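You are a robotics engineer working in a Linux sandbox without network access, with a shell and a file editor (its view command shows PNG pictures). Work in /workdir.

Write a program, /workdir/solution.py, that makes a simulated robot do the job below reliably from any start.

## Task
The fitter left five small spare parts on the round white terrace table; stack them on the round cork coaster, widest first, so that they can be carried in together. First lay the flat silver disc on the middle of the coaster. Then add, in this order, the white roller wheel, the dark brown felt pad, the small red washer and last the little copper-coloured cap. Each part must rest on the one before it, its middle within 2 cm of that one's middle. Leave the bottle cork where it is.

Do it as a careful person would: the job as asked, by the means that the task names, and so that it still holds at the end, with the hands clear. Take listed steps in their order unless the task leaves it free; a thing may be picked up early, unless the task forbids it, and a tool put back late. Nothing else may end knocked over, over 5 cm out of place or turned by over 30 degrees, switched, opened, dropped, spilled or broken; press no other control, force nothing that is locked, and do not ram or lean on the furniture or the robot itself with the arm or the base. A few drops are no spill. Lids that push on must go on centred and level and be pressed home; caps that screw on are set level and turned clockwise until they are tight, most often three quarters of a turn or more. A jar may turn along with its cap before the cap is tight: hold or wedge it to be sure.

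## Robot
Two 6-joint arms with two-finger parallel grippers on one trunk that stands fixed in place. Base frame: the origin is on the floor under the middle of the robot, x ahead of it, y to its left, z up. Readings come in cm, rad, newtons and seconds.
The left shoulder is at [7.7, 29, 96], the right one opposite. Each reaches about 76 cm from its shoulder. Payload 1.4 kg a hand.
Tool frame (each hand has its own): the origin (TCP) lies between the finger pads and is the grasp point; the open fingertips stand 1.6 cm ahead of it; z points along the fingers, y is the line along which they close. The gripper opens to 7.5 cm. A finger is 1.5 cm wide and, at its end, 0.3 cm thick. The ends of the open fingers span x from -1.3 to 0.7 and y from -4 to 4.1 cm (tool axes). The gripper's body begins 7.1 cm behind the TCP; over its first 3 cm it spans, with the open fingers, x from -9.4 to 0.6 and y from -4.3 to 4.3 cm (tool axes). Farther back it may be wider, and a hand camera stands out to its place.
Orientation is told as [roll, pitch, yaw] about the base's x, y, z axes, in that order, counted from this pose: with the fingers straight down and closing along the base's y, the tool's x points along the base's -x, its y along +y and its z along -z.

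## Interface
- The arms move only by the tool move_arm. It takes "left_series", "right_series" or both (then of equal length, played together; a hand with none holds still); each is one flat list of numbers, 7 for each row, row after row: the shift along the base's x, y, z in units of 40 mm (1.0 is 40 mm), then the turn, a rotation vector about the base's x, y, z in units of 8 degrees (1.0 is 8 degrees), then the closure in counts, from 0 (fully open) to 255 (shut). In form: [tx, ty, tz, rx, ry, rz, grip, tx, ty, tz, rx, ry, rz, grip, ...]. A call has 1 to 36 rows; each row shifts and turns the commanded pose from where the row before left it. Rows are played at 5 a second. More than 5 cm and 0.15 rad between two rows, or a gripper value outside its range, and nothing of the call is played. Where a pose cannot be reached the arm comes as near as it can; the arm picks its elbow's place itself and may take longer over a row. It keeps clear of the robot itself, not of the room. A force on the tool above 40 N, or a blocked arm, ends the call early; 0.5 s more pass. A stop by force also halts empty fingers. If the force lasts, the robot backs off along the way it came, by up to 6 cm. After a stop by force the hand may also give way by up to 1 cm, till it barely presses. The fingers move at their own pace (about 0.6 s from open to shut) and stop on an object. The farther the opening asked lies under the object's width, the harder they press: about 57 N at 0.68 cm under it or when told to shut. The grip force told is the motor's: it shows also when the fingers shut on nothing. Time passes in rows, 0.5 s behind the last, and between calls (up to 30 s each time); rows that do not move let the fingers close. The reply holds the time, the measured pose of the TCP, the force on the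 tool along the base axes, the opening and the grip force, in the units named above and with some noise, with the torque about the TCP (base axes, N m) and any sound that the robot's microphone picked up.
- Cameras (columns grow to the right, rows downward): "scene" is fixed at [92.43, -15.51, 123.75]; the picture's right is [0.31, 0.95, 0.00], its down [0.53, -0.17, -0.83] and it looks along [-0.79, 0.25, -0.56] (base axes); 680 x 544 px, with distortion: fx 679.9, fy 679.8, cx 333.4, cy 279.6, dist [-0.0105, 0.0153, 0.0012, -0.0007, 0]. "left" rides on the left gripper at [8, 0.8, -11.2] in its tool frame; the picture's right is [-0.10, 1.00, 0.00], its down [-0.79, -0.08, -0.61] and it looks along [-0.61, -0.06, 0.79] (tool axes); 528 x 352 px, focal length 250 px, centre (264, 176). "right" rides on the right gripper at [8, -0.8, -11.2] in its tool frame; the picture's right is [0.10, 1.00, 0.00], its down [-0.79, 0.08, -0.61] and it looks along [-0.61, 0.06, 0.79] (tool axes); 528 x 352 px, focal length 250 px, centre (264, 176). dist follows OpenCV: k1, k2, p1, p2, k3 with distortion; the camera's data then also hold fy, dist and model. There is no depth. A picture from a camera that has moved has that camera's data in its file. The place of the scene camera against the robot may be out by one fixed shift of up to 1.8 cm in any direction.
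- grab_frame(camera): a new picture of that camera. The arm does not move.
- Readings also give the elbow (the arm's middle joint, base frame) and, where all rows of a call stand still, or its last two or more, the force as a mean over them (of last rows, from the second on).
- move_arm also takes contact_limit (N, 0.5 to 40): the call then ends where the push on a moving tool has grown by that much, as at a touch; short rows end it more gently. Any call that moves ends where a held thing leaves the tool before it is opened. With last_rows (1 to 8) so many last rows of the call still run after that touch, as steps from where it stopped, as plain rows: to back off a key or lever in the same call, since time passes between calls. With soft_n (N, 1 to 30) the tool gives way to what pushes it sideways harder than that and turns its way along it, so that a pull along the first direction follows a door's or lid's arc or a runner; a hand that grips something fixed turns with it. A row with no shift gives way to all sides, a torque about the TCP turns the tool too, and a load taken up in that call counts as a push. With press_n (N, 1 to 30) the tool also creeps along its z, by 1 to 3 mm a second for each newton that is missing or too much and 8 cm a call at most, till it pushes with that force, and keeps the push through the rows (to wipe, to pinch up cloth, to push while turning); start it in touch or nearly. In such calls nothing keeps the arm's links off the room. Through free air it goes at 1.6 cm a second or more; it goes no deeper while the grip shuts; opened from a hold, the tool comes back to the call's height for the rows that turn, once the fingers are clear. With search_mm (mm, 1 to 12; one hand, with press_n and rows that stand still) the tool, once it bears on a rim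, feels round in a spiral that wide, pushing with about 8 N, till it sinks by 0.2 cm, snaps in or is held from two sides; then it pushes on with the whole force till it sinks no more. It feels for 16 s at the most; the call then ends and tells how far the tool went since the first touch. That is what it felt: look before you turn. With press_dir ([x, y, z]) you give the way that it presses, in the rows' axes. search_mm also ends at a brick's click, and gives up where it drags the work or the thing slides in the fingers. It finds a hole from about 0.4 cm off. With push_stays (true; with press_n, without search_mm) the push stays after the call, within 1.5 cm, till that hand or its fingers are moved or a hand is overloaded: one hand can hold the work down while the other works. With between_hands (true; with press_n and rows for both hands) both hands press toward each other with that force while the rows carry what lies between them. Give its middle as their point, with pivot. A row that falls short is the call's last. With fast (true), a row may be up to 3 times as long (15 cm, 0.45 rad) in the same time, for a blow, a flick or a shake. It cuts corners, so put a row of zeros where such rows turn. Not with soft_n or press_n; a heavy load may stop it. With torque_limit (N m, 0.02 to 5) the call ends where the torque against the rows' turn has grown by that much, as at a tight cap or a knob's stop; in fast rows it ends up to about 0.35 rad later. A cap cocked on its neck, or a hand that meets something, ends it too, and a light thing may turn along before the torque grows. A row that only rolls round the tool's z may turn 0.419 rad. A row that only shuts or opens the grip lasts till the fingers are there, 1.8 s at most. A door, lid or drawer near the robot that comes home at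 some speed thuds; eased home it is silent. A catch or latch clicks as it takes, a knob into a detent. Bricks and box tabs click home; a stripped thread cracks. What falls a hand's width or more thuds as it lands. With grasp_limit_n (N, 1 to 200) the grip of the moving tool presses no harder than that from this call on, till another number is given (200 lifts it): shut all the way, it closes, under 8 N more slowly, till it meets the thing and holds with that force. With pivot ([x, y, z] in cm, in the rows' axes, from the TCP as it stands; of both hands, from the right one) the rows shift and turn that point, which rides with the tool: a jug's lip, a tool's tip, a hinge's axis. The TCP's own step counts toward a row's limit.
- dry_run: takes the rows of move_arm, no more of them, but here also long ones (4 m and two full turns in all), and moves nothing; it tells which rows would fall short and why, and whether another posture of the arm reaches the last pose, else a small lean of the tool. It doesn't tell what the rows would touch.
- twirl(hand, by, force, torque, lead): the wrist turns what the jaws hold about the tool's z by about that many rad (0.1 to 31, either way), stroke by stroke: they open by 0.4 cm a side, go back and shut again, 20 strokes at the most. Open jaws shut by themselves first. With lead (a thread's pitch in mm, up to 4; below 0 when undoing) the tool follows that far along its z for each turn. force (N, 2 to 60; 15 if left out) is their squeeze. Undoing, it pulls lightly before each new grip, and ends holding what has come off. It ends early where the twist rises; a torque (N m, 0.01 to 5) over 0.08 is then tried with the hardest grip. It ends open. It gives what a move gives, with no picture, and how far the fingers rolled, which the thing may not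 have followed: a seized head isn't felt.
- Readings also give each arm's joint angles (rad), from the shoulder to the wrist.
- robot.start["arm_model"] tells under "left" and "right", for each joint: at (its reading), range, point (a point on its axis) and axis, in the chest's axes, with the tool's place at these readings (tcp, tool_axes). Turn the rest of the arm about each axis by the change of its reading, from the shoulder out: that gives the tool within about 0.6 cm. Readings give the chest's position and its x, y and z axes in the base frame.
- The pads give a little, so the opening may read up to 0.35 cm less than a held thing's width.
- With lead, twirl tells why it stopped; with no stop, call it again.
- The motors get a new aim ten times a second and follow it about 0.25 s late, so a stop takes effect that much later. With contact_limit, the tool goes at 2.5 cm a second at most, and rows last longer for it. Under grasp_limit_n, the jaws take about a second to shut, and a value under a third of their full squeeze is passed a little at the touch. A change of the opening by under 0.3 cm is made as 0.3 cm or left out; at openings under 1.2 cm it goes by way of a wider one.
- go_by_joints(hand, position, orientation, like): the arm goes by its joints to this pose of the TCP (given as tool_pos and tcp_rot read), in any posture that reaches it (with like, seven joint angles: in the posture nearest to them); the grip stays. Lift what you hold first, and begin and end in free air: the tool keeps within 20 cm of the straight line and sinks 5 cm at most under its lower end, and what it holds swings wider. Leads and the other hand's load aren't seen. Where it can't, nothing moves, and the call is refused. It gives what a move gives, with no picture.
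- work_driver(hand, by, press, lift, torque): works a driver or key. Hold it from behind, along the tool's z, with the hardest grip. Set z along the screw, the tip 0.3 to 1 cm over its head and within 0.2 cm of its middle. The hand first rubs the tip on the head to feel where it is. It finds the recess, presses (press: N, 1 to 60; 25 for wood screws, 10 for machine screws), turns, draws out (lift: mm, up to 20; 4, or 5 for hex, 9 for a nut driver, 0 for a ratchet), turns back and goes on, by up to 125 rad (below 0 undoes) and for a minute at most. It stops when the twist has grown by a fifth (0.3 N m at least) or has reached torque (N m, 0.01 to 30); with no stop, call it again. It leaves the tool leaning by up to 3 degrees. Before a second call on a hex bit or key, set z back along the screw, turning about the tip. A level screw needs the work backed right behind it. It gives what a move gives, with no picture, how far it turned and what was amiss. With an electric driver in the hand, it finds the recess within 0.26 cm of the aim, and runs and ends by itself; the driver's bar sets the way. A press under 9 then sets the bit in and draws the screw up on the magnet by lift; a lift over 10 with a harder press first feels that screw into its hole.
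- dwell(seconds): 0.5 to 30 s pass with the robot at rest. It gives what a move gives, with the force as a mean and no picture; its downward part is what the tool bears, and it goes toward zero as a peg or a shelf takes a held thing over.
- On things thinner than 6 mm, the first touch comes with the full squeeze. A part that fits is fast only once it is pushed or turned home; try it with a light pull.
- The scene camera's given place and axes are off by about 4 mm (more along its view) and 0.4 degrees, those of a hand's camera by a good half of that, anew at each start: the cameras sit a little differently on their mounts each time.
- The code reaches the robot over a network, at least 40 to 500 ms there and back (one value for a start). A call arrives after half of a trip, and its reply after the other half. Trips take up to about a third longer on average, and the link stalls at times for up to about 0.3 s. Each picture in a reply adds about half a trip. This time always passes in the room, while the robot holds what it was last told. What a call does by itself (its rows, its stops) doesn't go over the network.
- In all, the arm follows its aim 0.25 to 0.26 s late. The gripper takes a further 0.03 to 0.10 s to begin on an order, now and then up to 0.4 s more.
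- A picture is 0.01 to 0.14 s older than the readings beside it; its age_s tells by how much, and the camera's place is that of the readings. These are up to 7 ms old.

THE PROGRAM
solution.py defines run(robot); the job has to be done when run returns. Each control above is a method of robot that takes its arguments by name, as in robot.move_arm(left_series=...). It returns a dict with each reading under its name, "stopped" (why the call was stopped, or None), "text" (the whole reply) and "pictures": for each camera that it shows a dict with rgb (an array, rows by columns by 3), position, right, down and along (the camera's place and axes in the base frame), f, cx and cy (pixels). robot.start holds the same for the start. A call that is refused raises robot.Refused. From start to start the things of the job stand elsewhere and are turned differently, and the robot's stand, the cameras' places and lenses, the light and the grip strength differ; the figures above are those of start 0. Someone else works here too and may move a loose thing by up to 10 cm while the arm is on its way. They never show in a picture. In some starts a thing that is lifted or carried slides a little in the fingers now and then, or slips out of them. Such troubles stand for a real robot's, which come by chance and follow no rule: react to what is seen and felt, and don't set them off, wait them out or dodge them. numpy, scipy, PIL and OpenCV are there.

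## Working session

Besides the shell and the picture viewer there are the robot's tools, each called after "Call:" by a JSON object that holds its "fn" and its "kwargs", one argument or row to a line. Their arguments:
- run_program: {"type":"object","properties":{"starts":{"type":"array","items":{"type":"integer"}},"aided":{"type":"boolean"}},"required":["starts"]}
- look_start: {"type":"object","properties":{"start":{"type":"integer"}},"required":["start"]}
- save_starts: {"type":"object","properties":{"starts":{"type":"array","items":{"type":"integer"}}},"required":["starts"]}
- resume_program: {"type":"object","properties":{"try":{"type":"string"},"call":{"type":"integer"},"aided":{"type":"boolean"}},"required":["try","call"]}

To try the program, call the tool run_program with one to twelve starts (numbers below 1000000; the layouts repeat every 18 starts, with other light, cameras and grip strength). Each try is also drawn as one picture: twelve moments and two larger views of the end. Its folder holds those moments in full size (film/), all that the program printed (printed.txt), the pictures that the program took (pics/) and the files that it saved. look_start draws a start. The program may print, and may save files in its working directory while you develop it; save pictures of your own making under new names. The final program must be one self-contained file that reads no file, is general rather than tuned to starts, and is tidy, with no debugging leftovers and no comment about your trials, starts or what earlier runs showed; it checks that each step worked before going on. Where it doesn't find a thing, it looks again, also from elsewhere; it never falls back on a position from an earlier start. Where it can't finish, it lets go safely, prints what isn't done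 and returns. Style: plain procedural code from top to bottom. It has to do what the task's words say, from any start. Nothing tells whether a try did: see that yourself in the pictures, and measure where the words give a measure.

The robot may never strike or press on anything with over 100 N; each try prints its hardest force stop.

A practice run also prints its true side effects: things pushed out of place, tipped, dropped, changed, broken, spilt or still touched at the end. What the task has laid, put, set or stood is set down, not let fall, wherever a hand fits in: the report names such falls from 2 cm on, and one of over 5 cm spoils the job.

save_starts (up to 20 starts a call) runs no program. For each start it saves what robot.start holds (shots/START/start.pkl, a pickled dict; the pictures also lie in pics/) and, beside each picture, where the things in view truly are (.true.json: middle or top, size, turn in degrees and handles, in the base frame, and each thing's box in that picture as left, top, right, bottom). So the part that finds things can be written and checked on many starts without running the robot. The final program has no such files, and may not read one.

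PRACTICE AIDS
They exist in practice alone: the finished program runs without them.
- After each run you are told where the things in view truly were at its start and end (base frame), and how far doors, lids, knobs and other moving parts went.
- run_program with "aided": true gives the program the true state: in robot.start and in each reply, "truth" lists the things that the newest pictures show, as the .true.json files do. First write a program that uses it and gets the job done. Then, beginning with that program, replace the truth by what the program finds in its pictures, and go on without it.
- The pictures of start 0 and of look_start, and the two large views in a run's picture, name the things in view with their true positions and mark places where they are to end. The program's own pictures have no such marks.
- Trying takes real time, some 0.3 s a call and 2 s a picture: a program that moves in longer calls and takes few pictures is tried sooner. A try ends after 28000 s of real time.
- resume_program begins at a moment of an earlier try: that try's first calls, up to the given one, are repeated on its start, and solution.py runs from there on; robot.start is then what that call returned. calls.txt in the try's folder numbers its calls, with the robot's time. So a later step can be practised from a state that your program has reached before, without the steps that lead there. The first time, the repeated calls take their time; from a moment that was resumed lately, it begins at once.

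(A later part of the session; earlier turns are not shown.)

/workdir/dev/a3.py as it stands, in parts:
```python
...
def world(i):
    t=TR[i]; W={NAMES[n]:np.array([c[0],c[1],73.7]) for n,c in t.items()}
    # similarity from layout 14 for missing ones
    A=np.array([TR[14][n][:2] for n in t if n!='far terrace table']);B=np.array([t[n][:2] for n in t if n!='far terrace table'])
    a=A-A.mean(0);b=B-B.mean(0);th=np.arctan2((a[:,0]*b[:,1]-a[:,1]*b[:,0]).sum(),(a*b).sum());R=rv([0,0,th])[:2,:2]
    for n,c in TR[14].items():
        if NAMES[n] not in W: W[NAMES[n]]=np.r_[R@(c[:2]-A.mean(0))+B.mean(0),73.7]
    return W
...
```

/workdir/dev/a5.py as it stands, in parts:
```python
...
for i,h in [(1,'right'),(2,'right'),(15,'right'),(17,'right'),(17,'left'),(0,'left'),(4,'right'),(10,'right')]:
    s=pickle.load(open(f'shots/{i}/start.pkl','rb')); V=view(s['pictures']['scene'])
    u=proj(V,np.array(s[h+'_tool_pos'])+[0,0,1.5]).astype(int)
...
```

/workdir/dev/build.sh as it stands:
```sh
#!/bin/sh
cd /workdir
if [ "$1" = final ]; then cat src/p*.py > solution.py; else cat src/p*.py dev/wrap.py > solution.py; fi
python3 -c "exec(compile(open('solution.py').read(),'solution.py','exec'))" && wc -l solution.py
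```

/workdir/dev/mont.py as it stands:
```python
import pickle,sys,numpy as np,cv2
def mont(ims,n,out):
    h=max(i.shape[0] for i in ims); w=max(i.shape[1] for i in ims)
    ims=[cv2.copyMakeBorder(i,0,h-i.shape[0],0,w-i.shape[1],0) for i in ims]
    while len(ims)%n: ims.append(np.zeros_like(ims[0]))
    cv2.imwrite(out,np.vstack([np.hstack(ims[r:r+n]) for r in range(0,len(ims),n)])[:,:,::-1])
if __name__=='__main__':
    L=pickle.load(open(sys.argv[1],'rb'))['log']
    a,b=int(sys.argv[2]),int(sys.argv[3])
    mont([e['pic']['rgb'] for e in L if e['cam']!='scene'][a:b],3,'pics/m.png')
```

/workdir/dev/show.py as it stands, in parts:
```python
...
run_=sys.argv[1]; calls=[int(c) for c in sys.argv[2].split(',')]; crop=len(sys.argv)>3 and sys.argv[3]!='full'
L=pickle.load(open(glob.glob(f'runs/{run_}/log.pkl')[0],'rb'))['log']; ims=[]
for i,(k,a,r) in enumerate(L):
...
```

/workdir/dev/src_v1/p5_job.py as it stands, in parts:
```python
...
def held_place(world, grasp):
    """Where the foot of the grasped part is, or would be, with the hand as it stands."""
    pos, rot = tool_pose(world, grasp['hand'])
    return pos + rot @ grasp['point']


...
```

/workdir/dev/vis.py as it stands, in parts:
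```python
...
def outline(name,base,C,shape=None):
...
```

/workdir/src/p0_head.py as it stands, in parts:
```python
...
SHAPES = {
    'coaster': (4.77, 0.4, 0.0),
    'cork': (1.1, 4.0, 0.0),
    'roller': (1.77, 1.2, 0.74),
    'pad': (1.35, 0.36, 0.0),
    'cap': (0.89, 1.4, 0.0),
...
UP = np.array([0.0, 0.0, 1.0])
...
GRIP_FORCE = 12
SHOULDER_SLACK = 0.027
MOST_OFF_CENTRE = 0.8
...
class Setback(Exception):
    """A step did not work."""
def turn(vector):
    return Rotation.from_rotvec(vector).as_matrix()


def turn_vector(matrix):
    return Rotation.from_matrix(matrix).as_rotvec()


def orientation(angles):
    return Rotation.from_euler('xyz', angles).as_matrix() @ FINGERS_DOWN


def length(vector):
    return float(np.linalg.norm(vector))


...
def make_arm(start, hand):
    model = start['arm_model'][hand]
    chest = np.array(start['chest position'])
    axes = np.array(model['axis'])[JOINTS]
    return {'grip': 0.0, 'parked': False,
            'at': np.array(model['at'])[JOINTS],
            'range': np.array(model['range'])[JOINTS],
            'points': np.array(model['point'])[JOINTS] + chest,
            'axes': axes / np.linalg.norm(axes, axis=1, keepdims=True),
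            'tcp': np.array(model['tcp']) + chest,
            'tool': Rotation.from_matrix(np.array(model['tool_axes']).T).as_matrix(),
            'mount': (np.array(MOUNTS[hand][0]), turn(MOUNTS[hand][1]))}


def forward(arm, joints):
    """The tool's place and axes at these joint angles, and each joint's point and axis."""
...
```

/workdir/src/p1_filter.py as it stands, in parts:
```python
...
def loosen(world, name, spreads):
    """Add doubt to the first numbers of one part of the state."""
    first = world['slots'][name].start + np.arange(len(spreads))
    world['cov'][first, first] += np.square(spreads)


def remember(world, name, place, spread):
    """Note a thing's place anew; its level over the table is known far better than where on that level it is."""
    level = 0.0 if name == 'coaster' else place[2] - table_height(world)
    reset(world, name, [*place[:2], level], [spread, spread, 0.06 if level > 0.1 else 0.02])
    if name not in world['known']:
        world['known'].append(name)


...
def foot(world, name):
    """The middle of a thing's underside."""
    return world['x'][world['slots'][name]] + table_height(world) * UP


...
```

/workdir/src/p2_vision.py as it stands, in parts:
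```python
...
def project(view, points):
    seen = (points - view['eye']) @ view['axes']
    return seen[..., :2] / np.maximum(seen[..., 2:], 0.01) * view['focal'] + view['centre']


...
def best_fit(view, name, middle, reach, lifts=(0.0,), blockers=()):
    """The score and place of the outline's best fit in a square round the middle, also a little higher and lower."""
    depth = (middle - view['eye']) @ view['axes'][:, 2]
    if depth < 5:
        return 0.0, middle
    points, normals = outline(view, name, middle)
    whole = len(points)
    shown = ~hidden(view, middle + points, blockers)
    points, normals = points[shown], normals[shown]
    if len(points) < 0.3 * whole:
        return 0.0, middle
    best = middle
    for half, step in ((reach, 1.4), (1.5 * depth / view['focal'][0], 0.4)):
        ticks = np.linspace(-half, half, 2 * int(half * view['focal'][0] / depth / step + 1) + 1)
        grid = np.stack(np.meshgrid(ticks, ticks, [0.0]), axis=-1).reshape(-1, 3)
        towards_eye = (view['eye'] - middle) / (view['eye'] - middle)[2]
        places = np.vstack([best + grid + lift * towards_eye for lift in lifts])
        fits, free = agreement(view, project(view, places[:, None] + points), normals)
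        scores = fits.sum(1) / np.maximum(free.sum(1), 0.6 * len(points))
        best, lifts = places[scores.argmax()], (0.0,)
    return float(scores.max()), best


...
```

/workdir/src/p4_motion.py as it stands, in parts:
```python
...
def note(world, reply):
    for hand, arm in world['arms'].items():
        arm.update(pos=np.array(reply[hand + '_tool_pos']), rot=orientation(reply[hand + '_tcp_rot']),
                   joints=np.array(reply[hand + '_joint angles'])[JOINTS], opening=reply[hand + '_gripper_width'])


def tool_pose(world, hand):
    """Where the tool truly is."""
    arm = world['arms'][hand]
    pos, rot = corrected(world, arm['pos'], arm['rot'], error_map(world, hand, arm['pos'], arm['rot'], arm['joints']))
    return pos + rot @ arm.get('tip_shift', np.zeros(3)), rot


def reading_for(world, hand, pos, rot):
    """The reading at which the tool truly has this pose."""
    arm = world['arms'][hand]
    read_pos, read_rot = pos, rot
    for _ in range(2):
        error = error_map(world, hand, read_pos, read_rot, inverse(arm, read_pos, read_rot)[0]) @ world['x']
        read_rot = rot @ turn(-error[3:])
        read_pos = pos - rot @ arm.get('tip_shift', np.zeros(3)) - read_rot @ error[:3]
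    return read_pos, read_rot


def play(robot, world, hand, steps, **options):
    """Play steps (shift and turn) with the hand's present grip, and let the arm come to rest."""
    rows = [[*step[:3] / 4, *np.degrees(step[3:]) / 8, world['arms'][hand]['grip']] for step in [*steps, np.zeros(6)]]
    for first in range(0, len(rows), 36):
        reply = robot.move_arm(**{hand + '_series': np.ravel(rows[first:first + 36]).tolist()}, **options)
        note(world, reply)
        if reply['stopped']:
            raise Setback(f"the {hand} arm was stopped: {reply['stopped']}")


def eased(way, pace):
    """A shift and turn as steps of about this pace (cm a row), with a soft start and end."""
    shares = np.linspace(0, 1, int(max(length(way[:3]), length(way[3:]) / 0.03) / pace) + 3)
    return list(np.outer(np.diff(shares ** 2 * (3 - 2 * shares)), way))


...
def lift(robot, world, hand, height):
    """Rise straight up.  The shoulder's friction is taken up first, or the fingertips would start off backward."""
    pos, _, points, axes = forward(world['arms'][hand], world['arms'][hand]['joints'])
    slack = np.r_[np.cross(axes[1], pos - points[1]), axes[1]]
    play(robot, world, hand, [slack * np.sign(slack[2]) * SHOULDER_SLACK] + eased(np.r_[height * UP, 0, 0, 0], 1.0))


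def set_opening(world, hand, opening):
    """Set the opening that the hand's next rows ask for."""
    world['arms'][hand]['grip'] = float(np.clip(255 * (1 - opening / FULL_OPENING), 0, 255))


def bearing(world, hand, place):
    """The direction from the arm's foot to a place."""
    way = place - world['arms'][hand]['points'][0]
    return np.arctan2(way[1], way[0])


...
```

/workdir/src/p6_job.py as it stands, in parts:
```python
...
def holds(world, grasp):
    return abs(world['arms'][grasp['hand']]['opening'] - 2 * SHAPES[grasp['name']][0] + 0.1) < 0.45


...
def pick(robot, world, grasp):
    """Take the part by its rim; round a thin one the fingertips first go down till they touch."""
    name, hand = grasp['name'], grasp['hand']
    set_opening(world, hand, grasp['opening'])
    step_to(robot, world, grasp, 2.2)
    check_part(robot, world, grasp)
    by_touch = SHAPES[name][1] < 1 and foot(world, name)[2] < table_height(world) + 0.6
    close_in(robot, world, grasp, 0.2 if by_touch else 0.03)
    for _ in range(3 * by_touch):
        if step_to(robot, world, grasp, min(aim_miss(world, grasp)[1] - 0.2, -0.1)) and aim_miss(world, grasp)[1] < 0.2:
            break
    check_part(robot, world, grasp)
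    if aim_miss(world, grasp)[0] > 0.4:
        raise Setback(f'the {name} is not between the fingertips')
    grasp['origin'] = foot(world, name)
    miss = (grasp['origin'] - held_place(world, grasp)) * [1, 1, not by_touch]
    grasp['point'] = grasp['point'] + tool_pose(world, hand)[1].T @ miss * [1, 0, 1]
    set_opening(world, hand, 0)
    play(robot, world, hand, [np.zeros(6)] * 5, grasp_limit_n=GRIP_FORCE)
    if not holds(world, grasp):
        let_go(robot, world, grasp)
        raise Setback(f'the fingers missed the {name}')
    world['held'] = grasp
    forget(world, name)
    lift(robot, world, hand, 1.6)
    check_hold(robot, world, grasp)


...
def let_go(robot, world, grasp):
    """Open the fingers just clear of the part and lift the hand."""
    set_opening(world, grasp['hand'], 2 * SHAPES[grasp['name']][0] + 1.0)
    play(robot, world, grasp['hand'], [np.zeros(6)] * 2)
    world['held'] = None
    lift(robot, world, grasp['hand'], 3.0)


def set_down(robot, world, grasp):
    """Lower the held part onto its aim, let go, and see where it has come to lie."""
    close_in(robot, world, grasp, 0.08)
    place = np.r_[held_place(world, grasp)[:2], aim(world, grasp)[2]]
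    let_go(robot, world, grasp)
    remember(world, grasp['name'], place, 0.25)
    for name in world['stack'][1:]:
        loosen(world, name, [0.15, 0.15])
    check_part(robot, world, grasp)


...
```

```bash
cd /workdir; rm -rf dev/src_v2; cp -r src dev/src_v2; python3 - <<'EOF'
import re
def sub(f,a,b):
    s=open(f).read(); assert s.count(a)==1,(f,a,s.count(a)); open(f,'w').write(s.replace(a,b))
sub('src/p0_head.py',"SHOULDER_SLACK = 0.027","SHOULDER_SLACK = 0.016")
sub('src/p0_head.py',"""    return {'grip': 0.0, 'parked': False,
""","""    return {'grip': 0.0, 'parked': False,
            'command': (np.array(start[hand + '_tool_pos']), orientation(start[hand + '_tcp_rot'])),
""")
sub('src/p1_filter.py',"[spread, spread, 0.06 if level > 0.1 else 0.02]","[spread, spread, 0.02]")
sub('src/p4_motion.py','''    rows = [[*step[:3] / 4, *np.degrees(step[3:]) / 8, world['arms'][hand]['grip']] for step in [*steps, np.zeros(6)]]
    for first in range(0, len(rows), 36):
        reply = robot.move_arm(**{hand + '_series': np.ravel(rows[first:first + 36]).tolist()}, **options)
        note(world, reply)
        if reply['stopped']:
            raise Setback(f"the {hand} arm was stopped: {reply['stopped']}")
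''','''    arm = world['arms'][hand]
    steps = [*steps, np.zeros(6)]
    for first in range(0, len(steps), 36):
        rows = [[*step[:3] / 4, *np.degrees(step[3:]) / 8, arm['grip']] for step in steps[first:first + 36]]
        reply = robot.move_arm(**{hand + '_series': np.ravel(rows).tolist()}, **options)
        note(world, reply)
        if reply['stopped']:
            arm['command'] = arm['pos'], arm['rot']
            raise Setback(f"the {hand} arm was stopped: {reply['stopped']}")
        for step in steps[first:first + 36]:
            arm['command'] = arm['command'][0] + step[:3], turn(step[3:]) @ arm['command'][1]


def relaxing_step(arm):
    """The step that takes the command back to where friction holds the arm, so that no joint is about to slip."""
    return np.r_[np.clip(arm['pos'] - arm['command'][0], -2, 2),
                 np.clip(turn_vector(arm['rot'] @ arm['command'][1].T), -0.07, 0.07)]
''')
sub('src/p4_motion.py','''    pos, _, points, axes = forward(world['arms'][hand], world['arms'][hand]['joints'])
    slack = np.r_[np.cross(axes[1], pos - points[1]), axes[1]]
    play(robot, world, hand, [slack * np.sign(slack[2]) * SHOULDER_SLACK] + eased(np.r_[height * UP, 0, 0, 0], 1.0))
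''','''    arm = world['arms'][hand]
    pos, _, points, axes = forward(arm, arm['joints'])
    slack = SHOULDER_SLACK * np.r_[np.cross(axes[1], pos - points[1]), axes[1]]
    play(robot, world, hand, [relaxing_step(arm) + slack * np.sign(slack[2])] + eased(np.r_[height * UP, 0, 0, 0], 1.0))
''')
sub('src/p4_motion.py','''def bearing(''','''def work_fingers(robot, world, hand, opening, rows, **options):
    """Open or shut the fingers while the arm stands relaxed for so many rows."""
    play(robot, world, hand, [relaxing_step(world['arms'][hand])])
    set_opening(world, hand, opening)
    play(robot, world, hand, [np.zeros(6)] * rows, **options)


def bearing(''')
sub('src/p6_job.py','''    grasp['origin'] = foot(world, name)
    miss = (grasp['origin'] - held_place(world, grasp)) * [1, 1, not by_touch]
    grasp['point'] = grasp['point'] + tool_pose(world, hand)[1].T @ miss * [1, 0, 1]
    set_opening(world, hand, 0)
    play(robot, world, hand, [np.zeros(6)] * 5, grasp_limit_n=GRIP_FORCE)
    if not holds(world, grasp):
        let_go(robot, world, grasp)
        raise Setback(f'the fingers missed the {name}')
''','''    work_fingers(robot, world, hand, 0, 5, grasp_limit_n=GRIP_FORCE)
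    if not holds(world, grasp):
        let_go(robot, world, grasp)
        raise Setback(f'the fingers missed the {name}')
    grasp['origin'] = foot(world, name)
    miss = (grasp['origin'] - held_place(world, grasp)) * [1, 1, not by_touch]
    grasp['point'] = grasp['point'] + tool_pose(world, hand)[1].T @ miss * [1, 0, 1]
''')
sub('src/p6_job.py','''    set_opening(world, grasp['hand'], 2 * SHAPES[grasp['name']][0] + 1.0)
    play(robot, world, grasp['hand'], [np.zeros(6)] * 2)
''','''    work_fingers(robot, world, grasp['hand'], 2 * SHAPES[grasp['name']][0] + 1.0, 2)
''')
sub('src/p6_job.py','''    for name in world['stack'][1:]:
        loosen(world, name, [0.15, 0.15])
''','''    for name in world['stack'][1:]:
        loosen(world, name, [0.05, 0.05])
''')
sub('src/p2_vision.py',"len(points) < 0.3 * whole","len(points) < 0.45 * whole")
EOF
dev/build.sh; cat runs/008_start2/printed.txt; head -5 runs/008_start2/calls.txt
```

```text
1110 solution.py
#129 SLID? cap 0.87 [0.72 0.19 0.  ] near 0.22
All five parts are stacked on the coaster.
['** stacked disc [-0.12  0.05  0.12] roller [-0.13 -0.07 -0.01] pad [ 0.2  -0.02 -0.05] washer [-0.52 -0.06  0.03] cap [ 0.42 -0.16 -0.  ]']
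1 2.2 s move_arm
2 4.8 s move_arm
3 4.9 s grab_frame
4 18.2 s move_arm
5 18.4 s grab_frame
```

Call:
{"fn": "run_program", "kwargs": {
  "starts": [100,101,102,103,104,105]
}}

```text
start 100: the program ran to its end; ended at 241 s after 164 calls; force stops 0; side effects: none; picture: runs/009_start100/film.png
truly, at the start (base frame, cm): shower screen middle [48.6, 16.5, 73.9], turned 175.0 degrees; cork coaster middle [47.4, 1.6, 73.9], turned 175.0 degrees; door roller middle [44.1, -13.2, 74.3], turned 175.0 degrees; felt pad middle [38.4, 14.4, 73.9], turned 175.0 degrees; tap washer middle [35.7, -5.5, 73.9], turned 175.0 degrees; pipe cap middle [58.1, -2.3, 74.4], turned 175.0 degrees
truly, at the end (base frame, cm): shower screen middle [47.4, 1.5, 74.3], turned 179.0 degrees; cork coaster middle [47.4, 1.6, 73.9], turned 175.0 degrees; door roller middle [47.5, 1.9, 75.1], turned -170.0 degrees; felt pad middle [47.7, 1.5, 75.9], turned 167.0 degrees; tap washer middle [47.8, 1.7, 76.2], turned -169.0 degrees; pipe cap middle [47.7, 1.7, 77.1], turned -176.0 degrees
Setback: the disc has moved
All five parts are stacked on the coaster.
['** stacked disc [ 0.12 -0.08  0.09] roller [-0.2   0.51 -0.03] pad [ 0.5  -0.56 -0.05] washer [0.01 0.21 0.06] cap [-0.07 -0.03 -0.  ]']

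start 101: the program ran to its end; ended at 222 s after 141 calls; force stops 0; side effects: none; picture: runs/009_start101/film.png
truly, at the start (base frame, cm): shower screen middle [50.6, 13.6, 73.9], turned 177.0 degrees; cork coaster middle [49.7, -1.4, 73.9], turned 177.0 degrees; door roller middle [46.9, -16.3, 74.3], turned 177.0 degrees; felt pad middle [40.4, 11.2, 73.9], turned 177.0 degrees; tap washer middle [38.3, -8.8, 73.9], turned 177.0 degrees; pipe cap middle [60.5, -5.0, 74.4], turned 177.0 degrees; cork middle [65.4, 9.7, 75.7], turned 177.0 degrees; far terrace table middle [62.7, -2.2, 36.6], turned 177.0 degrees
truly, at the end (base frame, cm): shower screen middle [49.9, -1.6, 74.3], turned 161.0 degrees; cork coaster middle [49.7, -1.4, 73.9], turned 177.0 degrees; door roller middle [50.0, -1.4, 75.1], turned -169.0 degrees; felt pad middle [50.0, -1.4, 75.9], turned 159.0 degrees; tap washer middle [49.9, -1.4, 76.2], turned 177.0 degrees; pipe cap middle [49.8, -1.6, 77.1], turned -174.0 degrees
#103 SLID? washer 0.91 [-0.3  -0.19  0.  ] near 0.88
All five parts are stacked on the coaster.
['** stacked disc [ 0.31 -0.14  0.07] roller [-0.01  0.12 -0.01] pad [-0.11 -0.06 -0.  ] washer [-0.02  0.03  0.02] cap [-0.16 -0.18 -0.  ]']

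start 102: the program ran to its end; ended at 378 s after 245 calls; force stops 0; side effects: none; picture: runs/009_start102/film.png
truly, at the start (base frame, cm): shower screen middle [46.0, 15.6, 73.9], turned -176.0 degrees; cork coaster middle [47.1, 0.7, 73.9], turned -176.0 degrees; door roller middle [46.3, -14.4, 74.3], turned -176.0 degrees; felt pad middle [36.2, 11.9, 73.9], turned -176.0 degrees; tap washer middle [36.8, -8.1, 73.9], turned -176.0 degrees; pipe cap middle [58.3, -1.5, 74.4], turned -176.0 degrees; cork middle [61.2, 13.8, 75.7], turned -176.0 degrees; far terrace table middle [60.1, 1.7, 36.6], turned -176.0 degrees
truly, at the end (base frame, cm): shower screen middle [47.1, 0.5, 74.3], turned 168.0 degrees; cork coaster middle [47.1, 0.7, 73.9], turned -176.0 degrees; door roller middle [47.0, 0.6, 75.1], turned -161.0 degrees; felt pad middle [46.9, 0.7, 75.9], turned 179.0 degrees; tap washer middle [46.9, 0.7, 76.2], turned -160.0 degrees; pipe cap middle [46.8, 0.8, 77.1], turned -167.0 degrees
Setback: the cap is no longer on the stack
Setback: the cap is no longer on the stack
Setback: the cap is no longer on the stack
Setback: the cap is no longer on the stack
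Setback: the cap is no longer on the stack
Setback: the cap is no longer on the stack
Setback: the cap is no longer on the stack
Setback: the cap is no longer on the stack
All five parts are stacked on the coaster.
['** stacked disc [-0.04 -0.17  0.08] roller [-0.13  0.06 -0.04] pad [-0.09  0.09 -0.  ] washer [0.17 0.05 0.03] cap [-0.21  0.03 -0.01]']

start 103: the program ran to its end; ended at 198 s after 160 calls; force stops 0; side effects: none; picture: runs/009_start103/film.png
truly, at the start (base frame, cm): shower screen middle [38.8, 25.0, 73.9], turned -179.0 degrees; cork coaster middle [39.1, 10.0, 73.9], turned -179.0 degrees; door roller middle [37.4, -5.1, 74.3], turned -179.0 degrees; felt pad middle [28.8, 21.7, 73.9], turned -179.0 degrees; tap washer middle [28.3, 1.7, 73.9], turned -179.0 degrees; pipe cap middle [50.2, 7.2, 74.4], turned -179.0 degrees; cork middle [53.8, 22.3, 75.7], turned -179.0 degrees; far terrace table middle [52.1, 10.2, 36.6], turned -179.0 degrees
truly, at the end (base frame, cm): shower screen middle [39.0, 10.0, 74.3], turned 153.0 degrees; cork coaster middle [39.1, 10.0, 73.9], turned -179.0 degrees; door roller middle [39.3, 9.9, 75.1], turned -161.0 degrees; felt pad middle [39.4, 9.8, 75.9], turned 170.0 degrees; tap washer middle [39.4, 9.9, 76.2], turned -148.0 degrees; pipe cap middle [39.2, 9.9, 77.1], turned 177.0 degrees; cork middle [53.8, 22.3, 75.7], turned -179.0 degrees
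Setback: the disc has moved
All five parts are stacked on the coaster.
['** stacked disc [-0.04 -0.02 -0.02] roller [0.2  0.04 0.05] pad [ 0.1  -0.19 -0.02] washer [-0.01  0.13  0.  ] cap [-0.21 -0.02 -0.  ]']

start 104: the program ran to its end; ended at 213 s after 154 calls; force stops 0; side effects: none; picture: runs/009_start104/film.png
truly, at the start (base frame, cm): shower screen middle [43.3, 14.8, 73.9], turned 179.0 degrees; cork coaster middle [43.2, -0.2, 73.9], turned 179.0 degrees; door roller middle [41.0, -15.2, 74.3], turned 179.0 degrees; felt pad middle [33.3, 11.9, 73.9], turned 179.0 degrees; tap washer middle [32.1, -8.1, 73.9], turned 179.0 degrees; pipe cap middle [54.1, -3.3, 74.4], turned 179.0 degrees; cork middle [58.3, 11.6, 75.7], turned 179.0 degrees; far terrace table middle [56.2, -0.3, 36.6], turned 179.0 degrees
truly, at the end (base frame, cm): shower screen middle [43.3, -0.3, 74.3], turned 162.0 degrees; cork coaster middle [43.2, -0.2, 73.9], turned 179.0 degrees; door roller middle [43.3, -0.2, 75.1], turned -165.0 degrees; felt pad middle [43.2, -0.2, 75.9], turned 173.0 degrees; tap washer middle [43.2, -0.2, 76.2], turned -164.0 degrees; pipe cap middle [43.3, 0.1, 77.1], turned -171.0 degrees
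All five parts are stacked on the coaster.
['** stacked disc [ 0.2  -0.02  0.08] roller [-0.03 -0.02 -0.03] pad [-0.07  0.01 -0.02] washer [-0.    0.04  0.03] cap [ 0.05  0.24 -0.  ]']

start 105: the program ran to its end; ended at 199 s after 156 calls; force stops 0; side effects: none; picture: runs/009_start105/film.png
truly, at the start (base frame, cm): shower screen middle [49.9, 8.7, 73.9], turned -177.0 degrees; cork coaster middle [50.6, -6.3, 73.9], turned -177.0 degrees; door roller middle [49.3, -21.4, 74.3], turned -177.0 degrees; felt pad middle [40.1, 5.2, 73.9], turned -177.0 degrees; tap washer middle [40.0, -14.8, 73.9], turned -177.0 degrees; pipe cap middle [61.7, -8.8, 74.4], turned -177.0 degrees
truly, at the end (base frame, cm): shower screen middle [50.8, -6.6, 74.3], turned 167.0 degrees; cork coaster middle [50.6, -6.3, 73.9], turned -177.0 degrees; door roller middle [51.0, -6.4, 75.1], turned -162.0 degrees; felt pad middle [51.1, -6.6, 75.9], turned 163.0 degrees; tap washer middle [50.9, -6.5, 76.2], turned -176.0 degrees; pipe cap middle [50.9, -6.7, 77.1], turned -171.0 degrees
Setback: the disc has moved
All five parts are stacked on the coaster.
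['** stacked disc [ 0.34 -0.19  0.07] roller [-0.02  0.    0.02] pad [ 0.07 -0.12 -0.03] washer [-0.16  0.05  0.03] cap [-0.01 -0.23 -0.  ]']
```

```bash
cd /workdir; grep -n -A45 -m1 '^\*\* stacked.*cap' runs/009_start102/trace.txt | cut -c1-200; for s in 100 103 105; do echo; grep -B9 -A6 'Setback' runs/009_start$s/trace.txt | cut -c1-200; done
```

```text
163:** stacked disc [ 0.04 -0.14  0.06] roller [-0.21  0.06 -0.03] pad [-0.1   0.05 -0.01] washer [0.01 0.09 0.03] cap [-0.06 -0.   -0.  ]
164-#152 195s r cmd [-20.62 -41.61  20.16] got [-20.35 -41.17  21.01] tip [ 24.73 -39.28] h 27.65 roll 0.3 tilt 0.9 | read z 103.12 w 2.77 F [-1.  2. -2.] g 0
165-#153   look scene z 73.56 coaster 0.99 cork 0.88 disc 0.95 pad 0.97 -cap 0.46 (0.1s)
166-#154 199s l cmd [ 15.87 -36.15 -13.45] got [ 15.9  -35.84 -13.12] tip [40.96  4.99] h 14.67 roll 0.1 tilt 6.1 | read z 90.20 w 7.49 F [-5.  5. -1.] g 0
167-#155   look left z 73.57 coaster 0.98 cork 0.92 disc 0.90 pad 0.94 -cap 0.49 (0.2s)
168-Setback: the cap is no longer on the stack
169-#156 203s l cmd [-16.07  36.05  11.76] got [-15.99  35.61  11.21] tip [24.48 39.25] h 26.30 roll -0.0 tilt -0.7 | read z 101.40 w 7.49 F [-2. -1. -2.] g 0
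170-#157   look scene z 73.56 coaster 0.99 cork 0.89 disc 0.95 pad 0.91 -washer 0.46 (0.5s)
171-#158 207s r cmd [ 11.98  36.69 -13.1 ] got [ 11.95  36.3  -12.87] tip [36.99 -4.53] h 14.57 roll -0.3 tilt 6.1 | read z 90.25 w 7.49 F [-3. -3. -1.] g 0
172-#159   look right z 73.58 coaster 0.98 cork 0.87 disc 0.91 roller 0.69 pad 0.93 -washer 0.41 | h 14.67 roll -0.4 miss [ 10.51  -1.41 -11.61] (0.5s)
173-#160 210s r cmd [ 10.71 -13.21  -0.39] got [ 10.75 -12.95  -0.38] tip [ 47.66 -17.03] h 14.35 roll -0.2 tilt 5.9 | read z 89.89 w 7.49 F [-7. -2. -1.] g 0
174-#161   look right z 73.57 coaster 0.98 cork 0.86 disc 0.89 roller 0.87 pad 0.93 cap 0.64 | h 14.48 roll 0.1 miss [  4.35  17.29 -11.41] (0.4s)
175-== cap: right tilt 15 swing 0 at [46.24  0.86 76.33] level 2.77 tip_shift [ 0.06  0.11 -0.02] (0.1s)
176-#162 213s r cmd [-1.99 17.87 -5.11] got [-2.04 17.73 -4.89] tip [45.91  0.52] h 9.30 roll 0.2 tilt 14.7 | read z 85.03 w 7.49 F [-4. -4.  0.] g 0 miss [ 0.13  0.04 -6.23]
177-#163   look right z 73.55 coaster 0.97 cork 0.90 disc 0.96 pad 0.95 cap 0.72 | h 9.23 roll 0.2 miss [ 0.12  0.27 -6.17] (0.1s)
178-** stacked disc [-0.01 -0.15  0.07] roller [-0.16  0.05 -0.03] pad [-0.09  0.07 -0.01] washer [-0.01  0.08  0.03] cap [-0.02  0.01 -0.01]
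179-#164 217s r cmd [-21.01 -41.7   17.09] got [-21.08 -41.34  16.37] tip [ 24.33 -39.35] h 26.16 roll 0.1 tilt -0.8 | read z 101.39 w 7.49 F [-1.  1. -2.] g 0
180-#165   look scene z 73.54 coaster 0.99 cork 0.89 disc 0.95 pad 0.97 -cap 0.49 (0.1s)
181-#166 221s l cmd [ 15.93 -35.94 -11.59] got [ 15.92 -35.6  -11.3 ] tip [40.95  5.  ] h 14.62 roll -0.1 tilt 6.5 | read z 90.10 w 7.49 F [-5.  3. -1.] g 0
182-#167   look left z 73.54 coaster 0.98 cork 0.92 disc 0.91 pad 0.94 -cap 0.45 (0.1s)
183-Setback: the cap is no longer on the stack
184-#168 225s l cmd [-15.92  36.06  11.83] got [-15.86  35.93  11.48] tip [24.47 39.56] h 26.52 roll -0.1 tilt -0.5 | read z 101.62 w 7.49 F [-2. -2. -2.] g 0
185-#169   look scene z 73.53 coaster 0.99 cork 0.88 disc 0.95 pad 0.90 -washer 0.30 (0.5s)
186-#170 230s r cmd [ 12.32  36.92 -11.51] got [ 12.45  36.68 -11.13] tip [37.16 -4.37] h 14.70 roll -0.0 tilt 6.5 | read z 90.26 w 7.49 F [-4. -3.  0.] g 0
187-#171   look right z 73.53 coaster 0.98 cork 0.88 disc 0.94 roller 0.70 pad 0.93 -washer 0.28 | h 14.70 roll -0.1 miss [  9.98  -1.59 -11.59] (0.5s)
188-#172 232s r cmd [ 10.67 -13.31  -0.46] got [ 10.64 -13.21  -0.31] tip [ 47.58 -17.18] h 14.49 roll -0.4 tilt 5.8 | read z 89.95 w 7.49 F [-5. -1. -1.] g 0
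189-#173   look right z 73.53 coaster 0.98 cork 0.84 disc 0.92 roller 0.84 pad 0.94 cap 0.67 | h 14.55 roll -0.1 miss [  3.96  17.48 -11.43] (0.5s)
190-== cap: right tilt 15 swing 0 at [46.21  0.84 76.3 ] level 2.77 tip_shift [ 0.06  0.11 -0.02] (0.1s)
191-#174 235s r cmd [-2.03 18.06 -5.16] got [-2.05 18.03 -5.05] tip [45.9  0.6] h 9.19 roll 0.2 tilt 14.4 | read z 84.94 w 7.49 F [-6. -4. -0.] g 0 miss [ 0.05 -0.02 -6.12]
192-#175   look right z 73.51 coaster 0.97 cork 0.90 disc 0.95 pad 0.95 cap 0.69 | h 9.16 roll 0.2 miss [ 0.04  0.13 -6.09] (0.1s)
193-** stacked disc [-0.01 -0.15  0.07] roller [-0.15  0.05 -0.03] pad [-0.09  0.08 -0.01] washer [-0.01  0.08  0.03] cap [-0.02 -0.   -0.01]
194-#176 240s r cmd [-20.96 -41.95  17.16] got [-21.11 -41.83  16.53] tip [ 24.26 -39.58] h 26.26 roll 0.1 tilt -0.3 | read z 101.50 w 7.49 F [ 1.  1. -0.] g 0
195-#177   look scene z 73.51 coaster 0.99 cork 0.89 disc 0.95 pad 0.97 -cap 0.48 (0.1s)
196-#178 244s l cmd [ 15.86 -36.31 -11.82] got [ 15.84 -36.12 -11.44] tip [40.92  4.84] h 14.72 roll -0.1 tilt 6.3 | read z 90.18 w 7.49 F [-5.  4. -2.] g 0
197-#179   look left z 73.51 coaster 0.98 cork 0.92 disc 0.92 pad 0.94 -cap 0.50 (0.2s)
198-Setback: the cap is no longer on the stack
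199-#180 248s l cmd [-15.89  36.23  11.79] got [-15.95  35.97  11.47] tip [24.35 39.43] h 26.58 roll 0.1 tilt -0.7 | read z 101.64 w 7.49 F [-2. -2. -2.] g 0
200-#181   look scene z 73.50 coaster 0.99 cork 0.89 disc 0.95 pad 0.91 -washer 0.47 (0.5s)
201-#182 252s r cmd [ 12.37  37.28 -11.6 ] got [ 12.51  37.07 -11.24] tip [37.16 -4.35] h 14.69 roll 0.1 tilt 6.1 | read z 90.26 w 7.49 F [-4. -4. -0.] g 0
202-#183   look right z 73.50 coaster 0.98 cork 0.88 disc 0.94 pad 0.91 -washer 0.36 | h 14.71 roll -0.1 miss [  9.97  -1.57 -11.6 ] (0.5s)
203-#184 255s r cmd [ 10.7  -13.35  -0.47] got [ 10.56 -13.26  -0.43] tip [ 47.48 -17.2 ] h 14.38 roll -0.4 tilt 5.9 | read z 89.86 w 7.49 F [-2. -1.  0.] g 0
204-#185   look right z 73.50 coaster 0.98 cork 0.83 disc 0.89 pad 0.95 cap 0.69 | h 14.41 roll -0.1 miss [  4.04  17.48 -11.29] (0.4s)
205-== cap: right tilt 15 swing 0 at [46.18  0.85 76.27] level 2.77 tip_shift [ 0.06  0.11 -0.  ] (0.1s)
206-#186 258s r cmd [-2.03 18.1  -4.98] got [-2.01 18.13 -4.9 ] tip [45.91  0.68] h 9.16 roll 0.2 tilt 14.5 | read z 84.95 w 7.49 F [-5. -4. -0.] g 0 miss [-0.03 -0.04 -6.09]
207-#187   look right z 73.49 coaster 0.97 cork 0.89 disc 0.95 pad 0.97 cap 0.71 | h 9.11 roll 0.1 miss [-0.04  0.04 -6.04] (0.1s)
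208-** stacked disc [-0.02 -0.15  0.07] roller [-0.14  0.05 -0.03] pad [-0.08  0.08 -0.01] washer [-0.01  0.08  0.03] cap [-0.04 -0.   -0.  ]

#4 18s l cmd [ 17.33 -35.01 -12.66] got [ 17.32 -35.19 -11.97] tip [41.92  5.24] h 15.03 roll -0.3 tilt 6.6 | read z 89.62 w 7.49 F [-6.  5. -1.] g 0
#5   look left z 73.24 coaster 0.98 disc 0.90 cork 0.90 cap 0.84 washer 0.88 | h 14.57 roll 1.3 miss [ -1.12  12.72 -14.54] (1.0s)
#6 21s l cmd [ 0.69 13.36 -0.28] got [ 0.51 13.24 -1.12] tip [42.04 18.66] h 13.52 roll 0.4 tilt 4.4 | read z 88.48 w 7.49 F [ 4. -2.  0.] g 0
#7   look left z 73.15 coaster 0.98 pad 0.98 disc 0.80 cork 0.87 washer 0.84 | h 13.60 roll 0.7 miss [  6.38   0.1  -13.55] (0.6s)
== disc: left tilt 15 swing 0 at [48.45 16.91 73.15] level -0.00 tip_shift [ 0.25  0.12 -0.21] (0.1s)
#8 24s l cmd [ 5.9  -1.68 -7.43] got [ 6.2  -1.88 -6.22] tip [48.49 16.78] h 7.19 roll -0.4 tilt 16.4 | read z 82.25 w 7.49 F [-1.  0.  2.] g 0 miss [-0.4   0.16 -7.2 ]
#9   look left z 73.29 coaster 0.98 disc 0.70 cork 0.90 cap 0.62 | h 7.09 roll -0.6 miss [-0.6   0.24 -7.1 ] (0.8s)
#10 27s l cmd [-0.48  0.31 -4.91] got [-0.51  0.26 -4.96] tip [47.91 16.97] h 2.15 roll -0.1 tilt 14.7 | read z 77.27 w 6.40 F [-1.  0.  2.] g 0 miss [ 0.02  0.07 -2.16]
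#11   look left z 73.28 coaster 0.98 disc 0.87 cork 0.83 | h 2.08 roll -0.1 miss [ 2.64 -6.15 -2.08] (1.5s)
Setback: the disc has moved
#12 30s l cmd [ 0.35 -0.32  4.22] got [-0.05 -0.02  2.84] tip [47.87 17.04] h 4.92 roll -0.2 tilt 14.5 | read z 80.09 w 6.40 F [-0.  0. -3.] g 0 miss [ 2.69 -6.1  -4.91]
== disc: left tilt 15 swing -15 at [48.98 10.31 73.28] level -0.00 tip_shift [ 0.25  0.12 -0.21] (0.1s)
#13 33s l cmd [ 0.66 -6.7   1.08] got [ 1.14 -6.5   2.41] tip [49.25 10.68] h 7.31 roll 0.2 tilt 16.3 | read z 82.50 w 7.49 F [1. 1. 0.] g 0 miss [-0.3  -0.49 -7.32]
#14   look left z 73.37 coaster 0.98 disc 0.63 cork 0.81 cap 0.84 | h 7.27 roll 0.4 miss [-0.07 -0.65 -7.28] (0.8s)
#15 36s l cmd [-0.41 -0.45 -5.09] got [-0.28 -0.64 -4.76] tip [48.78 10.24] h 2.52 roll 0.1 tilt 14.9 | read z 77.70 w 6.40 F [-1.  0.  2.] g 0 miss [-0.22  0.05 -2.53]
#16   look left z 73.35 coaster 0.96 disc 0.82 cork 0.62 cap 0.85 | h 2.45 roll 0.1 miss [-0.18  0.03 -2.45] (1.0s)

#4 18s l cmd [ 10.07 -28.11 -12.84] got [  9.93 -27.9  -12.6 ] tip [34.47 12.35] h 14.58 roll -0.6 tilt 6.0 | read z 89.33 w 7.50 F [-4.  3. -1.] g 0
#5   look left z 73.54 coaster 0.97 disc 0.82 cap 0.88 cork 0.92 washer 0.85 | h 13.97 roll 1.5 miss [ -4.11  11.43 -13.99] (0.3s)
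#6 21s l cmd [-2.38 13.08  0.36] got [-2.26 12.86  0.02] tip [32.37 25.1 ] h 14.01 roll 0.6 tilt 4.9 | read z 89.37 w 7.50 F [ 3. -2. -0.] g 0
#7   look left z 73.45 coaster 0.98 pad 0.96 disc 0.88 cork 0.90 washer 0.81 roller 0.73 | h 13.96 roll 0.7 miss [  6.31   0.74 -13.99] (0.1s)
== disc: left tilt 0 swing 0 at [38.18 24.92 73.45] level 0.00 tip_shift [ 0.01 -0.02 -0.04] (0.1s)
#8 23s l cmd [ 6.54 -0.36 -8.12] got [ 6.4  -0.37 -7.75] tip [37.65 24.97] h 6.34 roll -0.2 tilt 0.8 | read z 81.63 w 7.50 F [-4. -0.  2.] g 0 miss [ 0.12  0.06 -6.35]
#9   look left z 73.46 coaster 0.97 disc 0.74 cork 0.96 | h 6.37 roll -0.2 miss [ 0.05  0.19 -6.38] (0.1s)
#10 25s l cmd [ 0.11  0.16 -4.22] got [ 0.3   0.02 -4.15] tip [37.8  24.86] h 2.27 roll -0.3 tilt -0.1 | read z 77.48 w 6.40 F [-2. -0.  2.] g 0 miss [-0.2   0.13 -2.27]
#11   look left z 73.48 coaster 0.97 disc 0.83 | h 2.27 roll -0.2 miss [ 7.82  3.09 -2.27] (0.5s)
Setback: the disc has moved
#12 28s l cmd [ 0.32 -0.19  3.8 ] got [-0.08 -0.01  3.01] tip [37.78 24.88] h 5.27 roll -0.3 tilt 0.1 | read z 80.48 w 6.40 F [-0. -1. -2.] g 0 miss [ 7.9   3.13 -5.27]
== disc: left tilt 0 swing 0 at [46.46 26.7  73.48] level -0.00 tip_shift [ 0.01 -0.02 -0.04] (0.1s)
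#13 30s l cmd [8.26 1.95 0.74] got [8.72 1.81 1.53] tip [46.54 26.59] h 6.75 roll -0.1 tilt 1.4 | read z 82.01 w 7.50 F [-8.  1.  0.] g 0 miss [-0.51  0.12 -6.76]
#14   look left z 73.43 coaster 0.59 disc 0.77 cap 0.93 cork 0.90 | h 6.80 roll -0.1 miss [-0.51  0.37 -6.81] (0.1s)
#15 32s l cmd [-0.43  0.39 -4.66] got [-0.32  0.29 -4.48] tip [46.05 26.81] h 2.38 roll -0.0 tilt -0.0 | read z 77.55 w 6.40 F [-2.  0.  1.] g 0 miss [-0.12  0.09 -2.38]
#16   look left z 73.45 disc 0.63 cap 0.91 cork 0.86 | h 2.38 roll -0.0 miss [-0.18  0.08 -2.38] (0.1s)

#9 27s l cmd [ 15.28 -37.54 -12.14] got [ 15.39 -37.09 -11.68] tip [39.97  3.06] h 14.80 roll -0.3 tilt 6.6 | read z 90.10 w 7.50 F [-5.  4. -2.] g 0
#10   look left z 73.62 coaster 0.98 pad 0.96 disc 0.87 cap 0.82 cork 0.91 | h 14.63 roll 0.8 miss [  3.07  10.03 -14.53] (0.2s)
#11 29s l cmd [ 3.83  8.04 -0.29] got [ 3.51  7.76 -0.95] tip [43.68 11.25] h 13.70 roll 0.3 tilt 4.4 | read z 89.16 w 7.50 F [-2.  0. -2.] g 0
#12   look left z 73.55 coaster 0.97 pad 0.97 washer 0.79 disc 0.86 cap 0.82 roller 0.61 cork 0.88 | h 13.80 roll 0.3 miss [  6.54   0.85 -13.69] (0.1s)
== disc: left tilt 27 swing 0 at [49.65  9.03 73.55] level -0.00 tip_shift [-0.06  0.2   0.16] (0.6s)
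#13 32s l cmd [ 5.54 -1.82 -7.49] got [ 5.71 -1.84 -7.3 ] tip [49.57  9.12] h 6.19 roll -0.2 tilt 26.0 | read z 81.90 w 7.50 F [-0.  0.  0.] g 0 miss [-0.17 -0.03 -6.2 ]
#14   look left z 73.58 coaster 0.97 disc 0.78 roller 0.57 cork 0.90 | h 6.23 roll 0.0 miss [-0.04 -0.12 -6.23] (0.1s)
#15 34s l cmd [-0.07 -0.1  -4.05] got [ 0.13 -0.2  -3.3 ] tip [49.63  9.02] h 2.93 roll -0.2 tilt 26.9 | read z 78.63 w 6.40 F [ 0. -1.  2.] g 0 miss [-0.26  0.02 -2.94]
#16   look left z 73.58 coaster 0.97 pad 0.67 disc 0.88 roller 0.61 cork 0.88 | h 2.98 roll -0.2 miss [ 9.57 -1.67 -2.99] (0.5s)
Setback: the disc has moved
== disc: left tilt 30 swing 0 at [57.88  3.35 73.58] level -0.00 tip_shift [-0.06  0.2   0.16] (0.7s)
#17 38s l cmd [ 7.79 -5.64  3.11] got [ 8.   -5.42  3.  ] tip [57.85  3.67] h 5.89 roll -0.3 tilt 28.8 | read z 81.66 w 7.50 F [-11.   6.   0.] g 0 miss [-0.09 -0.24 -5.89]
#18   look left z 73.60 coaster 0.95 disc 0.87 cap 0.84 cork 0.91 | h 5.93 roll -0.3 miss [-0.14 -0.47 -5.93] (0.1s)
#19 40s l cmd [-0.33 -0.4  -3.74] got [-0.5  -0.56 -3.51] tip [57.47  3.3 ] h 2.42 roll 0.1 tilt 28.6 | read z 78.18 w 6.40 F [1. 0. 2.] g 0 miss [ 0.08  0.21 -2.42]
#20   look left z 73.60 coaster 0.98 disc 0.68 cork 0.62 | h 2.40 roll 0.1 miss [ 0.05  0.21 -2.39] (0.1s)
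#21 41s l cmd [ 0.14  0.17 -1.25] got [ 0.09  0.01 -1.22] tip [57.59  3.3 ] h 1.18 roll 0.1 tilt 28.3 | read z 76.97 w 6.40 F [-1.  0.  1.] g 0 miss [-0.02  0.16 -1.18]
```

View /workdir/runs/009_start102/film.png

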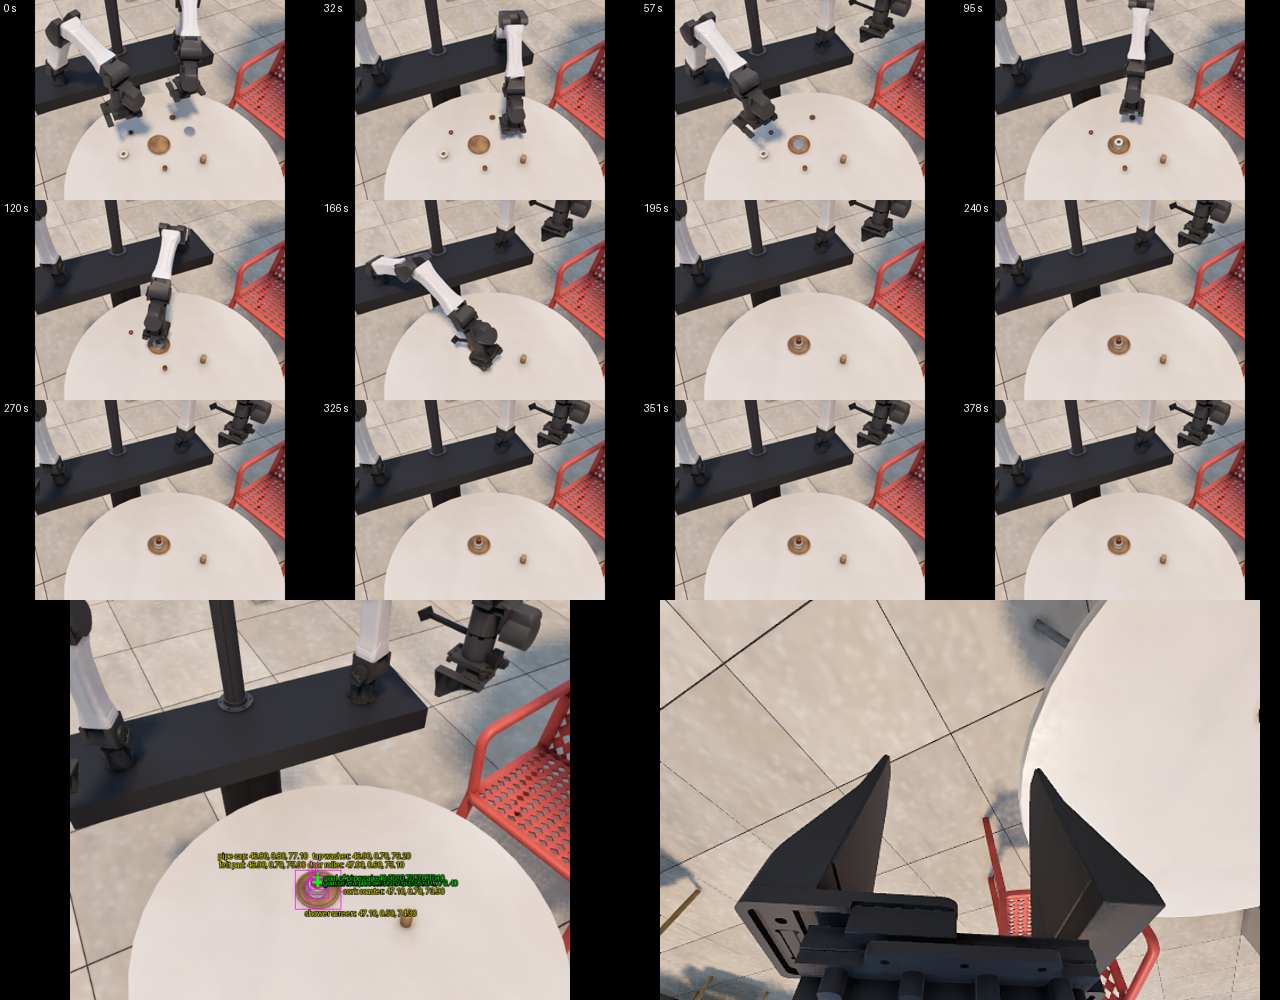

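```bash
cd /workdir; cat > dev/zoom.py <<'EOF'
# python3 dev/zoom.py name RUN:call,call RUN:call ...   zoom on one thing; top row raw, below with overlay
from lib import *
name=sys.argv[1]; ims=[]; ov=[]
for spec in sys.argv[2:]:
    run_,cs=spec.split(':'); calls=[int(c) for c in cs.split(',')]
    L=pickle.load(open(glob.glob(f'runs/{run_}/log.pkl')[0],'rb'))['log']; last=None
    for i,(k,a,r) in enumerate(L):
        if k=='view' and name in a['places']: last=a['places'][name]
        if k=='view' and a['n'] in calls:
            j=max(j for j in range(i) if L[j][0]=='grab_frame'); pic=L[j][2]['pictures'][a['camera']]
            v=dict(a,rgb=pic['rgb']); c=project(v,last); half=max(4.5,SHAPES[name][0]*1.5)*v['focal'][0]/length(last-v['eye']); K=150/half
            M=np.array([[K,0,150-K*c[0]],[0,K,150-K*c[1]]]); im=cv2.warpAffine(pic['rgb'],M,(300,300),flags=cv2.INTER_CUBIC); o=im.copy()
            for n,b in a['places'].items():
                if (b-v['eye'])@v['axes'][:,2]<3: continue
                for u in project(v,outline(v,n,b)[0]+b):
                    if abs(u).max()<2000: cv2.circle(o,tuple((M@np.r_[u,1]).round().astype(int).tolist()),1,(0,220,0) if n in a['seen'] else (255,0,255),-1)
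            cv2.putText(im,run_[-3:]+' #'+str(a['n']),(4,16),0,.55,(255,0,0),2); ims.append(np.vstack([im,o]))
mont(ims,5,'pics/m.png')
EOF
python3 dev/zoom.py cap 009_start102:151,153,155,161,163
```

```text
(no output)
```

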